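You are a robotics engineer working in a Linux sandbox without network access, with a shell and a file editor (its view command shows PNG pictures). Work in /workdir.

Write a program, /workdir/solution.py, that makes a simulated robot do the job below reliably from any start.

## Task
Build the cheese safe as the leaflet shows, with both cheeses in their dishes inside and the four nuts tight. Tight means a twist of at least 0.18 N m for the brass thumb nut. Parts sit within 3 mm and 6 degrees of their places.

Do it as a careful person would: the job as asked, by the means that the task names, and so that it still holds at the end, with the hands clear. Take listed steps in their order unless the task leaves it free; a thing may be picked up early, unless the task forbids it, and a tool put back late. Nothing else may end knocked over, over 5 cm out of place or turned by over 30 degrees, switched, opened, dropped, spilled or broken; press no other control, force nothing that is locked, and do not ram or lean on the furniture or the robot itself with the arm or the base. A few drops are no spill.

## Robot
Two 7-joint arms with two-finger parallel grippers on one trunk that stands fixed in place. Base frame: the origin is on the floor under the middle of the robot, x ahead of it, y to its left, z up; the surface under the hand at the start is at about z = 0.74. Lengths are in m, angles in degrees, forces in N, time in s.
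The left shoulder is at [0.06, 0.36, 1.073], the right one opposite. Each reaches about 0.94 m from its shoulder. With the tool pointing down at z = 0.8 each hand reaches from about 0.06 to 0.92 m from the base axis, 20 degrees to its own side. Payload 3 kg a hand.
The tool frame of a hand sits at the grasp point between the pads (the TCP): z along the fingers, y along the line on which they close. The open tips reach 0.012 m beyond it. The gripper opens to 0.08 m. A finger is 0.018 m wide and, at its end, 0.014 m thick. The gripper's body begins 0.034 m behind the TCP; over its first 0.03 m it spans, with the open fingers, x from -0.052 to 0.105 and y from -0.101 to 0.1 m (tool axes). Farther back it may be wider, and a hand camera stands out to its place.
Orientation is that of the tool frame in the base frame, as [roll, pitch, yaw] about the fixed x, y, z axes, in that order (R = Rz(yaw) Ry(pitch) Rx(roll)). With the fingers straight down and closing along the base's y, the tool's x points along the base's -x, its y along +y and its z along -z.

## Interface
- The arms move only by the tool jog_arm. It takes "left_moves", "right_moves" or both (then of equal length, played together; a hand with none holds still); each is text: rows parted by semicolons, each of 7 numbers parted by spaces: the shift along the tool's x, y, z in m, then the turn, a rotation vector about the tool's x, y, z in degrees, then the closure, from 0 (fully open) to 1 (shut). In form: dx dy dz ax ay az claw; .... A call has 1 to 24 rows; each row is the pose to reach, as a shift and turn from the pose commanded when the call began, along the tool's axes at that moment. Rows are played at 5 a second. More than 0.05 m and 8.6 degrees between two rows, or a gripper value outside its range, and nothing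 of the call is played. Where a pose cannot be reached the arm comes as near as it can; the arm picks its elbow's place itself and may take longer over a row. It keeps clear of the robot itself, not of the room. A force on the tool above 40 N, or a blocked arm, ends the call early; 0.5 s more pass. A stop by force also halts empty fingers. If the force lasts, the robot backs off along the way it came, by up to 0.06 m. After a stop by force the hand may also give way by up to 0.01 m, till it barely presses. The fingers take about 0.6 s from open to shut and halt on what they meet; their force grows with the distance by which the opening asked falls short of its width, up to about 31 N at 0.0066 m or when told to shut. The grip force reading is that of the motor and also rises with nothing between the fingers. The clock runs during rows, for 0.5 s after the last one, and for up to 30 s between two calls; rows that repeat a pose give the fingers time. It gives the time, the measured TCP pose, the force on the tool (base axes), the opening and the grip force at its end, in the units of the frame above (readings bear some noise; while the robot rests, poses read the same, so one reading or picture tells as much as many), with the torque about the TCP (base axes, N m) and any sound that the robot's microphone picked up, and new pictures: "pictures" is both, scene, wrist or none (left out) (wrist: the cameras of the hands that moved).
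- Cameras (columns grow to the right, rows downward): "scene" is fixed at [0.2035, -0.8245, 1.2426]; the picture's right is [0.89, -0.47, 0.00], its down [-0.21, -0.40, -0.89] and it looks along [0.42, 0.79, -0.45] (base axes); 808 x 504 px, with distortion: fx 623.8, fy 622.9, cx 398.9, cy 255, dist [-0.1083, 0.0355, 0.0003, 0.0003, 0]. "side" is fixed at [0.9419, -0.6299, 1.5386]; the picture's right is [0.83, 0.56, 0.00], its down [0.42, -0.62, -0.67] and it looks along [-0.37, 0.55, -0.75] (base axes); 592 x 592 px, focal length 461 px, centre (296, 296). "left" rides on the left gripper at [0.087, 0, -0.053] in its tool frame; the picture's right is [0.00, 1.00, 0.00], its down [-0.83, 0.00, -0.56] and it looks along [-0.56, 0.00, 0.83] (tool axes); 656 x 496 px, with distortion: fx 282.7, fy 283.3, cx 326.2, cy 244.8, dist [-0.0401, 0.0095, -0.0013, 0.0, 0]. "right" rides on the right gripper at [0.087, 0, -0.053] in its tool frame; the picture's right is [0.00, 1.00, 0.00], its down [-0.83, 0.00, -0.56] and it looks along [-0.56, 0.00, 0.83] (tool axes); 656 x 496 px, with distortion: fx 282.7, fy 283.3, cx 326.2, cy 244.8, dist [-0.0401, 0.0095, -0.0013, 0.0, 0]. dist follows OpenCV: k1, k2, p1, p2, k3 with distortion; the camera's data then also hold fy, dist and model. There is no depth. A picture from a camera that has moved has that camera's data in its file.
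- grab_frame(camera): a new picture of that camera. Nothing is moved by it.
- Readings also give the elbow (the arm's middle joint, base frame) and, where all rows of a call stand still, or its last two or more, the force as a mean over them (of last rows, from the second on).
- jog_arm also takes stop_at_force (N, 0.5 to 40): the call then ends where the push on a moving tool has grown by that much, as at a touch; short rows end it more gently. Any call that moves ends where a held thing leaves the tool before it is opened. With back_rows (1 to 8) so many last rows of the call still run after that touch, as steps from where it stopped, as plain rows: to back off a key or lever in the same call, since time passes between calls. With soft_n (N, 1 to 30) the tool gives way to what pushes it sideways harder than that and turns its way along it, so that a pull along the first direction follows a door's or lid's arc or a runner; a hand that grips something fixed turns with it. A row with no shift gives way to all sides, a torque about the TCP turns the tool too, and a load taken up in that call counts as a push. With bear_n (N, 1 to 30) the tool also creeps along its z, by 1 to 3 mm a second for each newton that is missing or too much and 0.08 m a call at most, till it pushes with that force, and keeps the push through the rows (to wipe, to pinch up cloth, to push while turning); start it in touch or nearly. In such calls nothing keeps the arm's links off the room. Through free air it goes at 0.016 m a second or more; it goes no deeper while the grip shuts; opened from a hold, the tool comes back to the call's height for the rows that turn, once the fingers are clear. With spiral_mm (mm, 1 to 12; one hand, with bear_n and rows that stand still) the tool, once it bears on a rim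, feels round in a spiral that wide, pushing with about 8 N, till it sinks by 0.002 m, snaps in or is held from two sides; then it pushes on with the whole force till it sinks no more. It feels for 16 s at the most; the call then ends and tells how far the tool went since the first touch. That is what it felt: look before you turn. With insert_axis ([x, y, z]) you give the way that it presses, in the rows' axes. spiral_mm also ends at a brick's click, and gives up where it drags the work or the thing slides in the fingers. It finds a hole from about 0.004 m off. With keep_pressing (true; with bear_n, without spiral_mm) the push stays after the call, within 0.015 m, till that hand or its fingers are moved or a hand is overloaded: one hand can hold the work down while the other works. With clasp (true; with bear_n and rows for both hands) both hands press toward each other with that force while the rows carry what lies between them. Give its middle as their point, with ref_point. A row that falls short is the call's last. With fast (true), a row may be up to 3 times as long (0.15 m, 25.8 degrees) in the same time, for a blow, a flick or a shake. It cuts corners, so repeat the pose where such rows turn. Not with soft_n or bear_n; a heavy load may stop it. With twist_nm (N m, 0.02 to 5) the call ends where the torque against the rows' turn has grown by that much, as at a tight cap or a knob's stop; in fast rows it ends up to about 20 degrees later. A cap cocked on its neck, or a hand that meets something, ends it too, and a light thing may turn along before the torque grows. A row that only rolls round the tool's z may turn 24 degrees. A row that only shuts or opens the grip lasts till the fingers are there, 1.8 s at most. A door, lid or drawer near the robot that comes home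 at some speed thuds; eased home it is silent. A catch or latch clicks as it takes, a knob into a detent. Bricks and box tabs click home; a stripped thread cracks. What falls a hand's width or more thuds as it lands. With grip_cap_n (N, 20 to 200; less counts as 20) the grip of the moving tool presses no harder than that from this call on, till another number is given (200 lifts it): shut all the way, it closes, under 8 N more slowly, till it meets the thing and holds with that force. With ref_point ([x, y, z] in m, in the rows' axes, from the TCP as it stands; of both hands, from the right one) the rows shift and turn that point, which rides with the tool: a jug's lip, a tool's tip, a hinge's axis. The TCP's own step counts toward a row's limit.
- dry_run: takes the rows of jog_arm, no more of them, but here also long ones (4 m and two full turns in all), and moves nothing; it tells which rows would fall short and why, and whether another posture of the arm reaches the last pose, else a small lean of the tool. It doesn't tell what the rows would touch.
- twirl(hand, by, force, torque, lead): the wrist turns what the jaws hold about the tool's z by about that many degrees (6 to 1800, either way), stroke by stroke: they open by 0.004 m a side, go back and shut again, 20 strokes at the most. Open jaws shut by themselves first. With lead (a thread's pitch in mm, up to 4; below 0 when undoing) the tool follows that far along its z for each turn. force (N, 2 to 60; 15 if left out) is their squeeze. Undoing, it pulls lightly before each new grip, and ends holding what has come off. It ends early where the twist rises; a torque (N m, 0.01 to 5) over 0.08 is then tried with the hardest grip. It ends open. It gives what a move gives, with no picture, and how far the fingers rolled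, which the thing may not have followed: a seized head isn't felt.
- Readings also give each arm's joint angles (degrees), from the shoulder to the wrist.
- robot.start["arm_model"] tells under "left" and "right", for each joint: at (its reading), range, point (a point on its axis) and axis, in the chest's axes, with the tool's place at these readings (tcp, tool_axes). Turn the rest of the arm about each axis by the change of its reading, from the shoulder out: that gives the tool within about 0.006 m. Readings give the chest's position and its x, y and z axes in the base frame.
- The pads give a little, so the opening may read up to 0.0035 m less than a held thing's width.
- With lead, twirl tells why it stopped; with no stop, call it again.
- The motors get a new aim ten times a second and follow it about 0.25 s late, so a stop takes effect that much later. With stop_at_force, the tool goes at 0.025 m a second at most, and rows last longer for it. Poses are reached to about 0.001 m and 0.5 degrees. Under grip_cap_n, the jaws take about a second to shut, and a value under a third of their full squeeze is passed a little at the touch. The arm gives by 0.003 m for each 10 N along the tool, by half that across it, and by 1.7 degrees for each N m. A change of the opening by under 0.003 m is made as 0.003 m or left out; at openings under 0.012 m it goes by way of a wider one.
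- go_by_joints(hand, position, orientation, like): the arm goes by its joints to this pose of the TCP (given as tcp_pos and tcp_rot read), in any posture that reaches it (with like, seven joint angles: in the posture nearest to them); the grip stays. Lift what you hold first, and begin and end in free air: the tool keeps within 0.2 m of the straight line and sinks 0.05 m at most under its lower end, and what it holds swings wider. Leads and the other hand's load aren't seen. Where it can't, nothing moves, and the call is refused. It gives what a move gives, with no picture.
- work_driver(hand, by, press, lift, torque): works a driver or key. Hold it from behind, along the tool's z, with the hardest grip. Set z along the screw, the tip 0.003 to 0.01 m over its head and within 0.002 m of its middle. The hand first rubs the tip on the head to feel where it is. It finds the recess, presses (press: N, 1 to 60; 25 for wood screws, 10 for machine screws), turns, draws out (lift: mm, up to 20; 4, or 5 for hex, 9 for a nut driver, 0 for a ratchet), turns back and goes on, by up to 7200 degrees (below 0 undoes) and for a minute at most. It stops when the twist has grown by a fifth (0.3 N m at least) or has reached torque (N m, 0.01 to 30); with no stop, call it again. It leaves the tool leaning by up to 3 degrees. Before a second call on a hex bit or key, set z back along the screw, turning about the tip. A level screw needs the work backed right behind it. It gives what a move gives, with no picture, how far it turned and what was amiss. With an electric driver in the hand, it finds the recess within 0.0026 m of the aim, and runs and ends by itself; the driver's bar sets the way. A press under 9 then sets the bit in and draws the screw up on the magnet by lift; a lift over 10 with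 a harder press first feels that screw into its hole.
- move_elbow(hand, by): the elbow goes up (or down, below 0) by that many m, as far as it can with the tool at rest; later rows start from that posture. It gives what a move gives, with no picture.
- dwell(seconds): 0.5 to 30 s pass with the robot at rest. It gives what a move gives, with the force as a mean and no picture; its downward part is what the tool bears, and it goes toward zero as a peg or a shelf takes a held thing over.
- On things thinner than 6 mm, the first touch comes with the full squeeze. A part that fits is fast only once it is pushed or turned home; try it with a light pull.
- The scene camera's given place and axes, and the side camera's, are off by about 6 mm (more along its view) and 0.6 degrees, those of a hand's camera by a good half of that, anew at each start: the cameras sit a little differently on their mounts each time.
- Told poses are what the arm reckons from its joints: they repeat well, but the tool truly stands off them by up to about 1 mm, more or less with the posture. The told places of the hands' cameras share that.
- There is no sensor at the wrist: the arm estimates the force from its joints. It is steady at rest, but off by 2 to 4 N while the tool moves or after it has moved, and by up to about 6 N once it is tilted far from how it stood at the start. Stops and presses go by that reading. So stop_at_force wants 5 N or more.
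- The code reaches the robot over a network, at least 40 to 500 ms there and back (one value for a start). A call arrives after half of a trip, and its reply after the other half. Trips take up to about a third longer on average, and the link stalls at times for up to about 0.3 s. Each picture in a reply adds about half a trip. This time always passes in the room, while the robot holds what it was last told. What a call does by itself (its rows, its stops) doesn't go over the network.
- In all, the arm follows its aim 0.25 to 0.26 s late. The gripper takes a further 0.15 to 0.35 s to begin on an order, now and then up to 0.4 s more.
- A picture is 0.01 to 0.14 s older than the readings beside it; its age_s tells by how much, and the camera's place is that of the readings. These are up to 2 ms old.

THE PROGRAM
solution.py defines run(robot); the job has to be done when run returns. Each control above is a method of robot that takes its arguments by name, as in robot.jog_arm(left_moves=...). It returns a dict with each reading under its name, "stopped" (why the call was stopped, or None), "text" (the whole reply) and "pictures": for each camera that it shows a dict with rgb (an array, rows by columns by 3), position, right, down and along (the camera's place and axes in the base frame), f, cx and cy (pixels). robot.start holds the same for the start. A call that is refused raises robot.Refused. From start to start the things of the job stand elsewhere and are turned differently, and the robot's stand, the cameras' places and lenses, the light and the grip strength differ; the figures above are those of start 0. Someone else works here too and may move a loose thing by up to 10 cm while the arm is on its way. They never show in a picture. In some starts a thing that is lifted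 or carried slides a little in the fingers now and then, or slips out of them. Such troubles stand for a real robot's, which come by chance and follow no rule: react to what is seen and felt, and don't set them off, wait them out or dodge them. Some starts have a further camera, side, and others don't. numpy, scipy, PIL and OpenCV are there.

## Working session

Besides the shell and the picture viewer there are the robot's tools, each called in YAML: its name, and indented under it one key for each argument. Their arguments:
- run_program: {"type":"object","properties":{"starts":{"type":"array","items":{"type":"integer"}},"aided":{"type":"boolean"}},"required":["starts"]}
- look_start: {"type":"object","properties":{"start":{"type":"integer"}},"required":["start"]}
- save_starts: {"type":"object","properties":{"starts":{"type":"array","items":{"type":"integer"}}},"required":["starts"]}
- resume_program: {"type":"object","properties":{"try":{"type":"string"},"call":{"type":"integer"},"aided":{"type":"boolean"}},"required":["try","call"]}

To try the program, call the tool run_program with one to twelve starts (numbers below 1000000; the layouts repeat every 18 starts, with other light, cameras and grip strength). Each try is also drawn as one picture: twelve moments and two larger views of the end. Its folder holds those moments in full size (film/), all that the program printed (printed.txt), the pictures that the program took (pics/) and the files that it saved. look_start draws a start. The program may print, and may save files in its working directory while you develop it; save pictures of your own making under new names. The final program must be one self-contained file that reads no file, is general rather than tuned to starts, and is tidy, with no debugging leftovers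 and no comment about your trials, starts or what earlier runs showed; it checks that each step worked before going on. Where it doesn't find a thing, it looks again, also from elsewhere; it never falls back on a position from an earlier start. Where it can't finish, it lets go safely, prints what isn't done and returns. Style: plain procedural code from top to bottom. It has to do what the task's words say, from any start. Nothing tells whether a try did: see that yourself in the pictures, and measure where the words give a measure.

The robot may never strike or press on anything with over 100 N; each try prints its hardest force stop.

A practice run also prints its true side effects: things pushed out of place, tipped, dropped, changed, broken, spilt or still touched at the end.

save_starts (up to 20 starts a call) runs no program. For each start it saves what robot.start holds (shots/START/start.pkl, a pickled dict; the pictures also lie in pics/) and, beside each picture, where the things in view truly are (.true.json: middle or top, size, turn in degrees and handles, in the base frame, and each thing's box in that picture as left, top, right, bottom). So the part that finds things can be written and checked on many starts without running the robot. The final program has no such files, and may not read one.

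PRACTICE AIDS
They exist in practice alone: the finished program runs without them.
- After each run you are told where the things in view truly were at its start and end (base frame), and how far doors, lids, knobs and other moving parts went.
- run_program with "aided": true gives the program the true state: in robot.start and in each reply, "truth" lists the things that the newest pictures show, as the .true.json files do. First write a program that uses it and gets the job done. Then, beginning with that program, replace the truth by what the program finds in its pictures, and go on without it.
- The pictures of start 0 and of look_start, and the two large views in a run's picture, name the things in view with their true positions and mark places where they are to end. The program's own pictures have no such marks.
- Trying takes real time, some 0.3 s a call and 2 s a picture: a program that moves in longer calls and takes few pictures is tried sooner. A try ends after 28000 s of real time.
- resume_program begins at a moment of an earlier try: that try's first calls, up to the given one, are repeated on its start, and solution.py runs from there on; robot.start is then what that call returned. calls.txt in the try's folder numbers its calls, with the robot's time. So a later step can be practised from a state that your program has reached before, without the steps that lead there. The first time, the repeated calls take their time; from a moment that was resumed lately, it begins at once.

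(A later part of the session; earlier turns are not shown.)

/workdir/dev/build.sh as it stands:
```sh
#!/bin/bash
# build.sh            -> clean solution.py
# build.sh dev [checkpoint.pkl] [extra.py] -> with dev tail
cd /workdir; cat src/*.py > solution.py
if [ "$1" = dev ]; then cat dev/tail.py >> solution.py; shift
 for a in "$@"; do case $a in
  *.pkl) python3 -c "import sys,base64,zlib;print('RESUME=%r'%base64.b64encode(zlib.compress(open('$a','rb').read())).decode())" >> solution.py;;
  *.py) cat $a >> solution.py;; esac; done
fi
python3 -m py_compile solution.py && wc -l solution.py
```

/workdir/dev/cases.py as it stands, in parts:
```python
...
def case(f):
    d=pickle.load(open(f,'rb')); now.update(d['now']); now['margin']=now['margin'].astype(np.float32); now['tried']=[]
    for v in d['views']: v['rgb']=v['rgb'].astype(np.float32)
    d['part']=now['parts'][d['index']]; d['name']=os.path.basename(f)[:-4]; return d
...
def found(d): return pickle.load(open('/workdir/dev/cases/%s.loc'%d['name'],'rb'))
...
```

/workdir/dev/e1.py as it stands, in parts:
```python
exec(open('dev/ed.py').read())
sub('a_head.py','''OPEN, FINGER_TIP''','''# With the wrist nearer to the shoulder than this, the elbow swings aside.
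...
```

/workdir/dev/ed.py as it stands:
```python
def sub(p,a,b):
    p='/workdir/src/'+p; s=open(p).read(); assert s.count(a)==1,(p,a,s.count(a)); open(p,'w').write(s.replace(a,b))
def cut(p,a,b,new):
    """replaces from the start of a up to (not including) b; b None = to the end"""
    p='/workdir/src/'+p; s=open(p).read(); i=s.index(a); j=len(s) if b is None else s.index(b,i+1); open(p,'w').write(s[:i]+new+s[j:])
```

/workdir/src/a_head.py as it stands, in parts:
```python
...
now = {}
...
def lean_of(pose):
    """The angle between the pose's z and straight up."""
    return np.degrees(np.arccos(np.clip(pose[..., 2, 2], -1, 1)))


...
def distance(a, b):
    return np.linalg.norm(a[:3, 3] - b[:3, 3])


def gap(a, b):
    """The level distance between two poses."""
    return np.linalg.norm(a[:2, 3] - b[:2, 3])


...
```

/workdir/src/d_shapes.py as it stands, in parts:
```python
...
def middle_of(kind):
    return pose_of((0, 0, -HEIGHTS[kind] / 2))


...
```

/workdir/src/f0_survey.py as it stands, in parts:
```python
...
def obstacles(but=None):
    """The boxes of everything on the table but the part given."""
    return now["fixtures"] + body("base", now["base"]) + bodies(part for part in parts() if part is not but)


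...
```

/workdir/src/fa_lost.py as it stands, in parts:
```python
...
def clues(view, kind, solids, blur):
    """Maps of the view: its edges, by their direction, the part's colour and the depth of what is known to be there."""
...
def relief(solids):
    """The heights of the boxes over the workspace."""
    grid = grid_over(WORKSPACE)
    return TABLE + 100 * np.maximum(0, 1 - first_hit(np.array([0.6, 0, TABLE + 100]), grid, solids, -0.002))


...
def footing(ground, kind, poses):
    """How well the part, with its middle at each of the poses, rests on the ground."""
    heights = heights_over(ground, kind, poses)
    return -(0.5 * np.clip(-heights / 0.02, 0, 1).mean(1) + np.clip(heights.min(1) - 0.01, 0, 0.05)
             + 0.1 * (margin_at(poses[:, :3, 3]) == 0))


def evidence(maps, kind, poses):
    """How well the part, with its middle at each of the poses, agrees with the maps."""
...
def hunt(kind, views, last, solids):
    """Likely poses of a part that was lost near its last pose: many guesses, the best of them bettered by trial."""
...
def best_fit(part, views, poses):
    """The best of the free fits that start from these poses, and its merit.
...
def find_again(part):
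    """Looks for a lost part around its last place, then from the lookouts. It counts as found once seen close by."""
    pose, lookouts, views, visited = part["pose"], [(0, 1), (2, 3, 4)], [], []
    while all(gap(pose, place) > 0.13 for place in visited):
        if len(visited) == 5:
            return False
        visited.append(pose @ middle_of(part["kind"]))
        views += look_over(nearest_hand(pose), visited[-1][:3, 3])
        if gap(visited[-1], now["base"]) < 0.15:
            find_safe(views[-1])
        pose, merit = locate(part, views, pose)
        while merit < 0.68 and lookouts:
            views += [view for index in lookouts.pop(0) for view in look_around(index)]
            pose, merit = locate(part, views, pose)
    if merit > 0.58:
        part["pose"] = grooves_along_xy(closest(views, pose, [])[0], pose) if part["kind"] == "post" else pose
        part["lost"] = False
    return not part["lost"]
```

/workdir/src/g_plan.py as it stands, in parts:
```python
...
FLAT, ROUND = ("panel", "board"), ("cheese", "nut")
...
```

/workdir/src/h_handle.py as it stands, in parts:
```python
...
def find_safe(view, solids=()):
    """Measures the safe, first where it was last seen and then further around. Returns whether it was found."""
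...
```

View /workdir/dev/v.png

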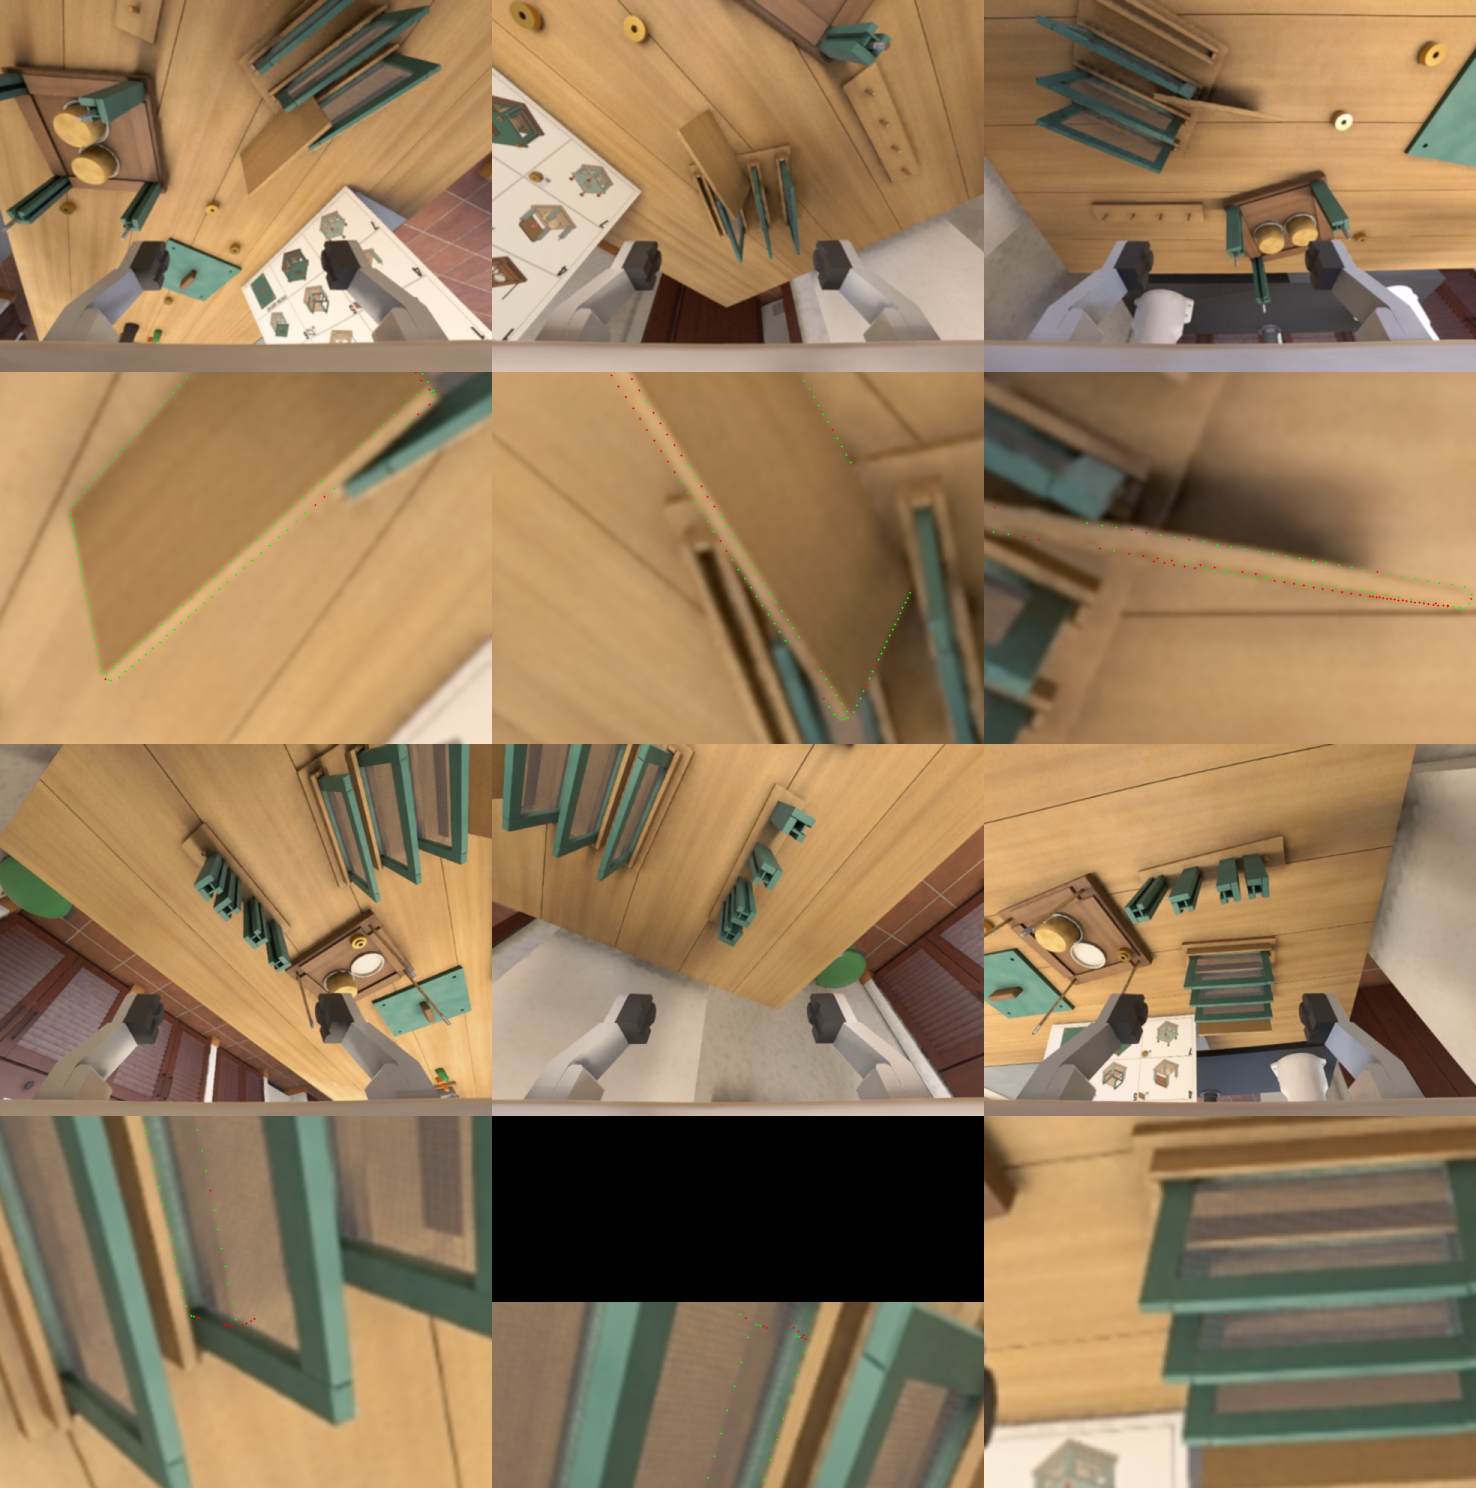

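```bash
cd /workdir && export OMP_NUM_THREADS=1 && cat > dev/w4.py <<'EOF'
import sys; A=sys.argv[1:]; sys.argv=['x']
exec(open('/workdir/dev/cases.py').read())
d=case('dev/cases/%s.pkl'%A[0]); p=d['part']; k=kind=p['kind']; views=d['views']; solids=obstacles(p); M=middle_of(k); q=found(d)
if A[1]=='safe' and gap(p['pose'],now['base'])<0.15: find_safe(views[-1])
solids=obstacles(p)
ground=relief(solids)
for blur in (4,2.2,1.2):
    maps=[clues(v,k,solids,blur) for v in views]
    print(blur,[evidence([m],k,(q@M)[None]) for m in maps],footing(ground,k,(q@M)[None]))
for r in hunt(k,views,p['pose'],solids): print(np.round((r@M)[:3,3]*1e3),lean_of(r).round(),evidence(maps,k,(r@M)[None]),footing(ground,k,(r@M)[None]),best_fit(p,views,[r])[1])
EOF
python3 dev/w4.py board_404_338 safe; diff src_bak7/fa_lost.py src/fa_lost.py | head -30
```

```text
4 [array([0.1245]), array([0.1542]), array([0.2152])] [-0.0262]
2.2 [array([0.107]), array([0.1157]), array([0.1602])] [-0.0262]
1.2 [array([0.082]), array([0.0778]), array([0.0816])] [-0.0262]
[485. 260. 803.] 162.0 [0.2275] [-0.] 0.6331460674157303
[796.  18. 787.] 42.0 [0.2246] [-0.] 0.5209563080059797
[797.   6. 786.] 42.0 [0.2156] [-0.] 0.6710727969348659
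[491. 276. 807.] 19.0 [0.2081] [-0.0022] 0.4968913704378913
[491. 290. 805.] 16.0 [0.2059] [-0.0088] 0.5764574371867608
[493. 301. 811.] 24.0 [0.196] [-0.] 0.5244789851540831
[491. 306. 803.] 21.0 [0.1951] [-0.] 0.5328280734312203
[490. 299. 804.] 19.0 [0.195] [-0.] 0.5748496993987976
[483. 264. 797.] 18.0 [0.1925] [-0.0035] 0.6106741573033708
[492. 291. 808.] 15.0 [0.1929] [-0.0096] 0.5989367546997431
[484. 249. 801.] 15.0 [0.1814] [-0.] 0.534253569705502
[494. 271. 815.] 16.0 [0.1941] [-0.0139] 0.5516227180527383
22c22
<     glint = (kind == "nut") & (colours[..., 1] > 235)
---
>     glint = (kind == "nut") & (colours[..., 1] > 210)
126a127,135
> def patches(kind, views, solids):
>     """Where a round part may have rolled to: the places on the free table at which its colour stands out most."""
>     grid, radius = grid_over(WORKSPACE), np.hypot(*stencil(2 * HALVES[kind][0])) / HALVES[kind][0]
>     colour = blend(views, grid, 0.65 * HEIGHTS[kind], functools.partial(kinship, kind), solids)
>     scores = stand_out(colour, radius < 0.7, radius > 1.4) * (floor_distance(solids, grid) > 0) * (now["margin"] > 0)
>     peaks = (scores == ndimage.maximum_filter(scores, 15)) & (scores > 0.2)
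>     return [pose_of(place + 1.15 * HEIGHTS[kind] * UP) for place in grid[peaks][np.argsort(-scores[peaks])[:4]]]
> 
> 
140,148c149,177
< def best_fit(kind, views, poses, solids):
<     """The best of the free fits that start from these poses, and its merit. What hardly shows counts for less."""
<     shape, doubt, best = OUTLINES[kind], (0.004, 0.004, 0.004, 6, 6, 6 * (kind not in ROUND)), (None, 0.0)
<     maps = [clues(view, kind, solids, 1.2) for view in views]
<     if kind in ROUND:
<         poses = poses + [level for pose in poses for level in levelled(kind, pose)]
<     for pose in poses:
<         pose = handle_along_x(views, pose) if kind == "roof" else pose
<         pose, share = fit(views, shape, pose, doubt, (6, 3, 2, 1.5), solids)
---
> def jolted(kind, pose, dice):
>     """The pose, shifted and turned a little by chance."""
>     step = dice.normal(size=6) * 0.0015 * np.repeat([1, 1.5 / size_of(kind)], 3)
>     return pose @ middle_of(kind) @ nudge(step) @ inverse(middle_of(kind))
> 
```

```bash
cd /workdir && export OMP_NUM_THREADS=1 && cat > /tmp/e.py <<'EOF'
exec(open('dev/ed.py').read())
sub('fa_lost.py','while merit < 0.68 and lookouts:','while merit < (0.68 if part["kind"] in ROUND else 0.8) and lookouts:')
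EOF
python3 /tmp/e.py; cat > dev/w4.py <<'EOF'
import sys; A=sys.argv[1:]; sys.argv=['x']
exec(open('/workdir/dev/cases.py').read())
rng=np.random.default_rng
for name in A:
  d=case('dev/cases/%s.pkl'%name); p=d['part']; k=kind=p['kind']; views=d['views']; M=middle_of(k); q=found(d)
  if gap(p['pose'],now['base'])<0.15: find_safe(views[-1])
  solids=obstacles(p); out=[]
  for seed in range(10,14):
    np.random.default_rng=lambda s: rng(seed)
    out.append(min(distance(r@M,q@M) for r in hunt(k,views,p['pose'],solids)))
  print(name,np.round(np.array(out)*1e3),flush=True)
EOF
python3 dev/w4.py board_404_338 board_210_169 & python3 dev/w4.py board_512_383 board_115_167; wait
```

```text
board_512_383 [2. 2. 2. 1.]
board_404_338 [181.   1. 157.   1.]
board_115_167 [4. 7. 2. 3.]
board_210_169 [1. 1. 0. 0.]
```

```bash
cd /workdir && sed -n 120,300p src/g_plan.py; cat dev/tail.py | head -120; dev/build.sh dev; awk 'length>120' src/*.py
```

```text
def seats(kind):
    """Where the parts of a kind belong, in the base's frame."""
    quarters = [turned(z=90 * quarter) for quarter in range(4)]
    if kind == "cheese":
        return [pose_of((sign * DISH_RADIUS, 0, DISH_FLOOR + CHEESE_HEIGHT)) for sign in (1, -1)]
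    if kind == "post":
        return [turn @ pose_of((-ROD_OFFSET, -ROD_OFFSET, PLATE_TOP + POST_LENGTH)) for turn in quarters]
    if kind == "roof":
        return [pose_of((0, 0, ROOF_TOP))]
    if kind == "nut":
        return [pose_of(corner + (ROOF_TOP + NUT_HEIGHT + NUT_THREAD) * UP) for corner in CORNERS]
    sides = quarters[::2] if kind == "board" else quarters
    return [turn @ pose_of((0, ROD_OFFSET, SILL_TOP + PANEL_HEIGHT)) for turn in sides]


def free_seats(kind):
    taken = [part["pose"] for part in parts(done=True) if HALVES[part["kind"]] == HALVES[kind]]
    return [now["base"] @ seat for seat in seats(kind) if all(gap(now["base"] @ seat, pose) > 0.02 for pose in taken)]


# ---------------------------------------------------------------- choosing places on the table

def footprint(half):
    """Points that cover a square."""
    steps = np.linspace(-half, half, 2 * int(half / 0.02) + 3)
    return np.array([(x, y, 0) for x, y in itertools.product(steps, steps)])


def swept(shift):
    """The boxes that the base fills as it slides by this much."""
    shares = np.linspace(0, 1, int(np.linalg.norm(shift) / 0.02) + 2)
    return [body("safe", shifted(now["base"], share * shift))[0] for share in shares]


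def in_the_way(shift):
    """The parts on the table that the base would brush as it slides by this much."""
    path, brushed = swept(shift), []
    for part in parts("cheese", False) + parts("roof", False) + parts("nut", False):
        points = apply(part["pose"], footprint(HALVES[part["kind"]][0]))
        if floor_distance(path, points).min() < min(0.008, floor_distance(path[:1], points).min() - 0.001):
            brushed.append(part)
    return brushed


def ways_to_take(part):
    """The costs of taking the part once the racks are empty, with the middles and radii of the arm's balls."""
    kind, costs, middles = part["kind"], [], []
    for hand in HANDS:
        options = grips_at(hand, kind, upright_grips(kind), [part["pose"]], now["fixtures"])
        tools = np.reshape([part["pose"] @ grip["pose"] for _, _, grip in options], (-1, 4, 4))
        balls, radii = arm_balls(hand, tools, [grip["opening"] for _, _, grip in options])
        costs, middles = costs + [cost for cost, _, _ in options], middles + [balls]
    return np.array(costs), np.vstack(middles), radii


def trouble_beside(base, ways):
    """The least cost among these ways that the finished safe leaves open."""
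    costs, middles, radii = ways
    clear = (box_distance(body("safe", base)[0], middles) - radii).min(1)
    return costs[clear > 0.008].min(initial=HOPELESS)


def among(part, group):
    return any(part is other for other in group)


def best_shift(stuck):
    """How to slide the base, clear of the stuck parts, so that both hands reach its rods and the parts around it."""
    plate = apply(now["base"], footprint(PLATE_HALF))
    least = min(0.015, floor_distance(now["fixtures"], plate).min() - 0.001)
    late = [(part, ways_to_take(part)) for part in parts("roof") + parts("nut") + stuck]
    best_cost, best = np.inf, np.zeros(3)
    for shift in 0.02 * np.array(list(itertools.product(range(-15, 6), range(-15, 16), [0]))):
        base = shifted(now["base"], shift)
        rods = apply(base, CORNERS)
        spans = np.array([np.linalg.norm((rods - now["shoulder"][hand])[:, :2], axis=1) for hand in HANDS])
        room = min([0.14] + [box_distance(solid, rods + 0.2 * UP).min() for solid in now["fixtures"]])
        cost = (8 * np.linalg.norm(shift) + 1.5 * shift.any() + 100 * max(0.0, spans.max() - 0.765)
                + 100 * max(0.0, 0.36 - spans.min()) + 200 * (0.14 - room))
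        path = plate + np.linspace(0, 1, 16)[:, None, None] * shift
        if cost > best_cost or shift.any() and (floor_distance(now["fixtures"], path).min() < least
                                                or margin_at(path[-1]).min() < 0.03):
            continue
        brushed = in_the_way(shift)
        cost += sum(10 if part["kind"] == "roof" else 2 for part in brushed)
        cost += sum(0.5 if among(part, brushed) else 0.5 * trouble_beside(base, ways) for part, ways in late)
        if cost < best_cost and not any(among(part, brushed) for part in stuck):
            best_cost, best = cost, shift
    return best


def spots_for(part, keep_clear=()):
    """Places all over the table, how awkward each would be for the part, and how much room it would have to spare."""
    grid = grid_over(WORKSPACE)[::10, ::10].reshape(-1, 3)
    solids = obstacles(part) + body("safe", now["base"]) + list(keep_clear)
    tall = [(frame, half) for frame, half in solids if frame[2, 3] + np.abs(frame[2, :3]) @ half > TABLE + 0.05]
    spans = np.min([np.linalg.norm((grid - now["shoulder"][hand])[:, :2], axis=1) for hand in HANDS], 0)
    lacks = (np.abs(spans - 0.54) - 0.16, 0.13 - floor_distance(tall, grid), 0.1 - margin_at(grid))
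    costs = np.linalg.norm((grid - part["pose"][:3, 3])[:, :2], axis=1) + 5 * np.maximum(0, lacks).sum(0)
    room = np.minimum(floor_distance(solids, grid) - 0.035 * (part["kind"] not in FLAT), margin_at(grid) - 0.02)
    return grid, costs, room - size_of(part["kind"])


def free_spots(part, keep_clear=()):
    """Some places on the table, near the part, from which it will be easy to take."""
    grid, costs, room = spots_for(part, keep_clear)
    costs[room < 0] = np.inf
    spots = []
    while len(spots) < 5 and np.isfinite(costs.min()):
        spots.append(grid[np.argmin(costs)])
        costs[np.linalg.norm(grid - spots[-1], axis=1) < 0.06] = np.inf
    return spots


def laid(kind, spot, turn):
    """The pose of a part that is turned so and touches the table, with its middle over the spot."""
    x, y, z = np.abs(turn[2, :3] * (*HALVES[kind], HEIGHTS[kind] / 2))
    return pose_of(spot + (z + (np.hypot(x, y) if kind in ROUND else x + y)) * UP) @ turn @ inverse(middle_of(kind))


def raising_costs(part, poses):
    """How awkward it would be to stand the part up from each of these lying poses."""
    kind, solids, costs = part["kind"], obstacles(part), np.full(len(poses), np.inf)
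    for hand in HANDS:
        puts = cheapest(grips_at(hand, kind, grips(kind), resting_poses(part, 0), solids))
        ways = [grip for grip in grips(kind) if grip["key"] in puts]
        for cost, index, grip in grips_at(hand, kind, ways, poses, solids):
            costs[index] = min(costs[index], cost + puts[grip["key"]][0])
    return costs


def resting_poses(part, slant, keep_clear=()):
    """Poses in which to leave the part on a free spot, its axis at the slant. A round part may tip the last bit."""
    kind = part["kind"]
    places = [(spot, turned(z=yaw_of(part["pose"]) + yaw) @ turned(y=slant))
              for spot in free_spots(part, keep_clear) for yaw in range(0, 360, 30)]
    if slant == 90 and places:
        costs = raising_costs(part, [laid(kind, spot, turn) for spot, turn in places])
        places = [place for place, cost in zip(places, costs) if cost < costs.min() + 1.5]
    shorts = (0, 18) if kind in ROUND and lean_of(part["pose"]) > slant + 45 else (0,)
    rolls = range(0, 360, 90) if kind == "post" and slant == 90 else (0,)
    return [laid(kind, spot, turn @ turned(y=short) @ turned(z=roll))
            for (spot, turn), short, roll in itertools.product(places, shorts, rolls)]


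def presses(part):
    """Poses of the tool with its shut fingers on top of the part, and how far each is from the part's middle."""
    kind, middle = part["kind"], part["pose"] @ middle_of(part["kind"])
    points = apply(middle, np.vstack([np.zeros(3), np.eye(3), -np.eye(3)]) * 0.6 * (*HALVES[kind], HEIGHTS[kind] / 2))
    tops = [point + (1 - first_hit(point + UP, point[None], body(kind, part["pose"]), 0)[0]) * UP for point in points]
    poses = [tip_on(tool_pose(top, yaw, tilt), UP) for top in tops for yaw in range(0, 360, 30) for tilt in TILTS]
    return np.array(poses), np.array([gap(pose, middle) for pose in poses])


def plan_to_drag(part):
    """A hand, its pose on top of the part, and a straight slide that leaves the part with more room. Or None."""
    middle, solids, (poses, offsets) = part["pose"] @ middle_of(part["kind"]), obstacles(part), presses(part)
    rim = apply(middle, wire(part["kind"], 25)[:, :3])
    grid, costs, room = spots_for(part)
    shifts = (grid - middle[:3, 3]) * (1, 1, 0)
    lengths = np.linalg.norm(shifts, axis=1)
    order = np.argsort(costs + 5 * np.maximum(0, -room))
    for shift in shifts[order[(lengths[order] > 0.025) & (lengths[order] < 0.16)]]:
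        path = rim + np.linspace(0, 1, 30)[:, None, None] * shift
        clear = np.array([box_distance(solid, path).min(1) for solid in solids])
        if (clear < np.minimum(0.002, clear[:, :1] - 0.002)).any() or margin_at(middle[:3, 3] + shift) < 0.05:
            continue
        costs = np.array([sum(pose_costs(hand, shifted(poses, share * shift), 0.0, solids, 0.05)
                              for share in np.linspace(0, 1, 4)) + 300 * offsets for hand in HANDS])
        if np.isfinite(costs.min()):
            hand, index = np.unravel_index(np.argmin(costs), costs.shape)
            return HANDS[hand], poses[index], shift
    return None




# ===== dev tail =====
import pickle, copy, sys, time as _time
np.set_printoptions(precision=1, suppress=True, linewidth=200)
DEV = {'n': 0, 'views': 0, 'grasp': (0, None)}
def say(*a): print('[%d]' % DEV['n'], *a, file=DEV.setdefault('log', None) or DEV.__setitem__('log', open('log.txt', 'w', buffering=1)) or DEV['log'])
def event(*a): say('EVENT', *a); DEV.setdefault('events', []).append('[%d] ' % DEV['n'] + ' '.join(map(str, a)))
class Spy:
    def __init__(s, r): s._r = r; s.start = r.start; s.Refused = r.Refused
    def __getattr__(s, name):
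        f = getattr(s._r, name)
        def g(**k):
            DEV['n'] += 1
            r = f(**k)
            if r.get('truth'): DEV['truth'] = r['truth']
            if 'grip_cap_n' in k: DEV['grasp'] = (r['time'], DEV.get('kind'))
            st = r.get('stopped')
            if st:
                if 'left the tool' in st or 'left the' in st: event('SLIP', DEV['grasp'][1], '%.1fs' % (r['time'] - DEV['grasp'][0]), [np.array(r[h + '_tcp_pos']) * 1e3 for h in HANDS if h + '_moves' in k]); say(st)
                elif 'as much as was asked' in st or 'twist' in st: say(name, 'stop:', st[:70], {q: r[q] for q in ('fingers rolled',) if q in r})
                else: event(name, 'STOPPED', st[:150])
            extra = [l for l in r['text'].split('\n') if not l.startswith(('time', 'left_', 'right_', 'chest', 'stops so', 'stopped', 'truth')) and 'joints allow a turn' not in l[:40]]
            if name == 'go_by_joints': say('STRAIGHTEN', k['hand'], np.round(now['reply'][k['hand'] + '_joint angles']), np.round(r[k['hand'] + '_joint angles']))
            if any('leant' in l for l in extra): event(extra)
            for h in HANDS:
                if h + '_moves' in k or k.get('hand') == h:
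                    open('track.txt', 'a').write('%d %s %s t=%.1f p %s rot %s w %.1f F %s elbow %s q %s\n' % (DEV['n'], sys._getframe(2).f_code.co_name, h[0], r['time'], np.array(r[h + '_tcp_pos']) * 1e3, np.array(r[h + '_tcp_rot']), r[h + '_gripper_width'] * 1e3, np.array(r[h + '_ft_force']), np.round(np.array(r[h + '_elbow']) * 1e3).astype(int), np.round(r[h + '_joint angles']).astype(int)))
            if extra and name != 'grab_frame': say(name, extra[:4].__repr__()[:300])
            return r
        return g
def state():
    return copy.deepcopy({k: v for k, v in now.items() if k not in ('robot', 'reply', 'margin')})
_look = look
def look(name):
    v = _look(name); DEV['views'] += 1
    d = dict(v); d['rgb'] = v['rgb'].astype(np.float16); d['now'] = state(); d['call'] = DEV['n']; d['truth'] = DEV.get('truth')
    f = sys._getframe(1)
    if f.f_code.co_name in ('inspect', 'look_over'): f = f.f_back
    d['caller'] = f.f_code.co_name; L = f.f_locals
    d['locals'] = copy.deepcopy({k: L[k] for k in ('kind', 'held', 'seat', 'part', 'plan', 'target') if k in L})
    pickle.dump(d, open('v%03d.pkl' % DEV['n'], 'wb'))
    return v
_fit = fit
def fit(views, shape, pose, doubt, *a, **k):
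    p, q = _fit(views, shape, pose, doubt, *a, **k)
    if (len(views) == 1 or k.get('calibrate')) and sys._getframe(1).f_code.co_name != 'better':
        d = inverse(pose) @ p
        say('   fit %s/%s share %.2f d %s rot %s at %s' % (sys._getframe(1).f_code.co_name, getattr(shape, '__name__', ''), q, d[:3, 3] * 1e3, Rotation.from_matrix(d[:3, :3]).as_rotvec(degrees=True), p[:3, 3] * 1e3))
    return p, q
def checkpoint(label=''):
    d = state(); d['margin'] = now.get('margin'); d['n'] = DEV['n']
    if d['margin'] is not None: d['margin'] = d['margin'].astype(np.float16)
    pickle.dump(d, open('cp%03d.pkl' % DEV['n'], 'wb')); say('CHECKPOINT %s t=%.0f' % (label, now['reply']['time']))
def watch(name, before=None, after=None):
    f = globals().get(name)
    if f is None: return
    def g(*a, **k):
        if before: before(*a, **k)
        r = f(*a, **k)
        if after: after(r, *a, **k)
        return r
    g.__name__ = name; globals()[name] = g
for _n in ('fit_part', 'set_aside', 'tighten'): watch(_n, lambda part, *a, _n=_n, **k: (DEV.update(kind=part['kind'], part=part, stage=_n), checkpoint(_n + ' ' + part['kind'])), lambda r, part, *a, _n=_n, **k: r or event(_n, part['kind'], 'FAILED'))
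watch('arrange', lambda: checkpoint('arrange'))
watch('slide_base', lambda s: (DEV.update(kind='base'), say('slide', (s - now['base'])[:3, 3] * 1e3)))
watch('take', lambda part, p: say('  plan', part['kind'], p['hand'], p['grip']['yaw'], p['grip']['tilt'], p['grip']['key'], round(p['cost'], 1), 'tool tilt %.0f -> %.0f' % (tilt_of(part['pose'] @ p['pick']), tilt_of(p['target'] @ p['grip']['pose'])), 'target', p['target'][:3, 3] * 1e3, 'lean %.0f' % lean_of(p['target'])))
watch('plan_to_ease', None, lambda p, part, *a: event('ease', part['kind'], 'lean %.0f' % lean_of(part['pose']), p and '-> %.0f cost %.1f' % (lean_of(p['target']), p['cost'])))
watch('plan_to_drag', None, lambda r, part: event('drag', part['kind'], r and (r[0], 'tilt %.0f' % tilt_of(r[1]), r[2][:2] * 1e3)))
watch('best_fit', None, lambda r, *a: say('  best_fit %.2f' % r[1]))
watch('grasp', None, lambda r, part, plan: r or event('grasp failed', part['kind']))
watch('find_again', lambda part, *a: (event('find_again', part['kind'], part['pose'][:3, 3] * 1e3), checkpoint('find_again')), lambda r, part, *a: event('  ->', r, (part['pose'] @ middle_of(part['kind']))[:3, 3] * 1e3, 'lean %.0f' % lean_of(part['pose']), [(t['centre'], t['tilt']) for t in [true_near(part['kind'], part['pose'][:3, 3])] if t]))
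watch('insert', None, lambda r, kind, hand, seat, held, feel: (say if r else event)('  insert', kind, r, (tool(hand) - seat @ inverse(held))[:3, 3] * 1e3, force(hand)))
watch('set_down', lambda part, *a: say('set_down', part['kind']), lambda r, part, plan, t: say('  set_down', r, (tool(plan['hand']) @ plan['held'] - t)[:3, 3] * 1e3))
TRUE = {'cheese': 'cured', 'post': 'post', 'panel': 'gauze', 'board': 'board', 'roof': 'roof', 'nut': 'nut', 'base': 'safe base'}
def true_near(kind, p):
    ts = [t for t in DEV.get('truth') or [] if TRUE[kind] in t['name']]
    return min(ts, key=lambda t: np.linalg.norm(t['centre'] - p), default=None)
def middle(kind): return np.array([0, 0, 0.008 if kind == 'roof' else -HEIGHTS[kind] / 2])
def after_in_hand(h, view, kind, held):
    c = apply(view['tool'] @ h, middle(kind)); t = true_near(kind, c)
    if t:
        true = apply(inverse(view['tool']), t['centre']); e = (apply(h, middle(kind)) - true) * 1e3; s = (true - apply(held, middle(kind))) * 1e3
        (event if np.linalg.norm(s) > 3 or np.linalg.norm(e) > 2.5 else say)('  in_hand', kind, 'err', e, 'slid', s, 'tilt', t['tilt'], 'fitted %.1f' % lean_of(view['tool'] @ h))
watch('in_hand', None, after_in_hand)
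def after_sits(r, part):
    if not r:
        if DEV['n'] > DEV['sits']: event('not sits', part['kind'])
        return
    k = part['kind']; b = true_near('base', now['base'][:3, 3]); t = true_near(k, apply(part['pose'], middle(k)))
    if b and t:
        B = pose_of((*b['centre'][:2], TABLE), yaw_of(now['base'])); e = min([(t['centre'] - apply(B @ s, middle(k))) * 1e3 for s in seats(k) + [pose_of((0, 0, 0), 180) @ q for q in seats(k)]], key=np.linalg.norm)
        (event if np.linalg.norm(e) > 2.5 else say)('  true seat err', k, e, 'yaw %.0f' % wrap(t['yaw'] - yaw_of(part['pose']), 360 if k == 'post' else 90), 'tilt', t['tilt'], 'base err', (now['base'] - B)[:2, 3] * 1e3)
watch('sits', lambda part: DEV.update(sits=DEV['n']), after_sits)
watch('find_safe', None, lambda r, *a: r or event('safe not found'))
watch('scan_wide', lambda *a: event('scan_wide'))
def restore(robot, d):
    DEV['n'] = d.pop('n'); now.update(d); now['robot'] = robot; now['reply'] = robot.start; now.setdefault('tried', [])
    for p in now['parts']: p.setdefault('lost', False); p.setdefault('home', p['pose'])
def resumed(robot):
    print(build())
    for hand in HANDS: rest(hand)
_run = run
def run(robot):
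    robot = Spy(robot); t0 = _time.process_time()
    try:
        if 'RESUME' in globals():
            import base64, zlib
            restore(robot, pickle.loads(zlib.decompress(base64.b64decode(RESUME)))); resumed(robot)
        else:
            _run(robot)
    except Exception:
        import traceback; event('CRASH', traceback.format_exc()[-500:])
    finally:
        open('events.txt', 'w').write('\n'.join(DEV.get('events', [])) + '\n'); print('\n'.join(e[:170] for e in DEV.get('events', [])[:DEV.get('show', 6)]))
        print('END t=%.0f calls %d views %d cpu %.0f' % (now['reply']['time'], DEV['n'], DEV['views'], _time.process_time() - t0))
2243 solution.py
```

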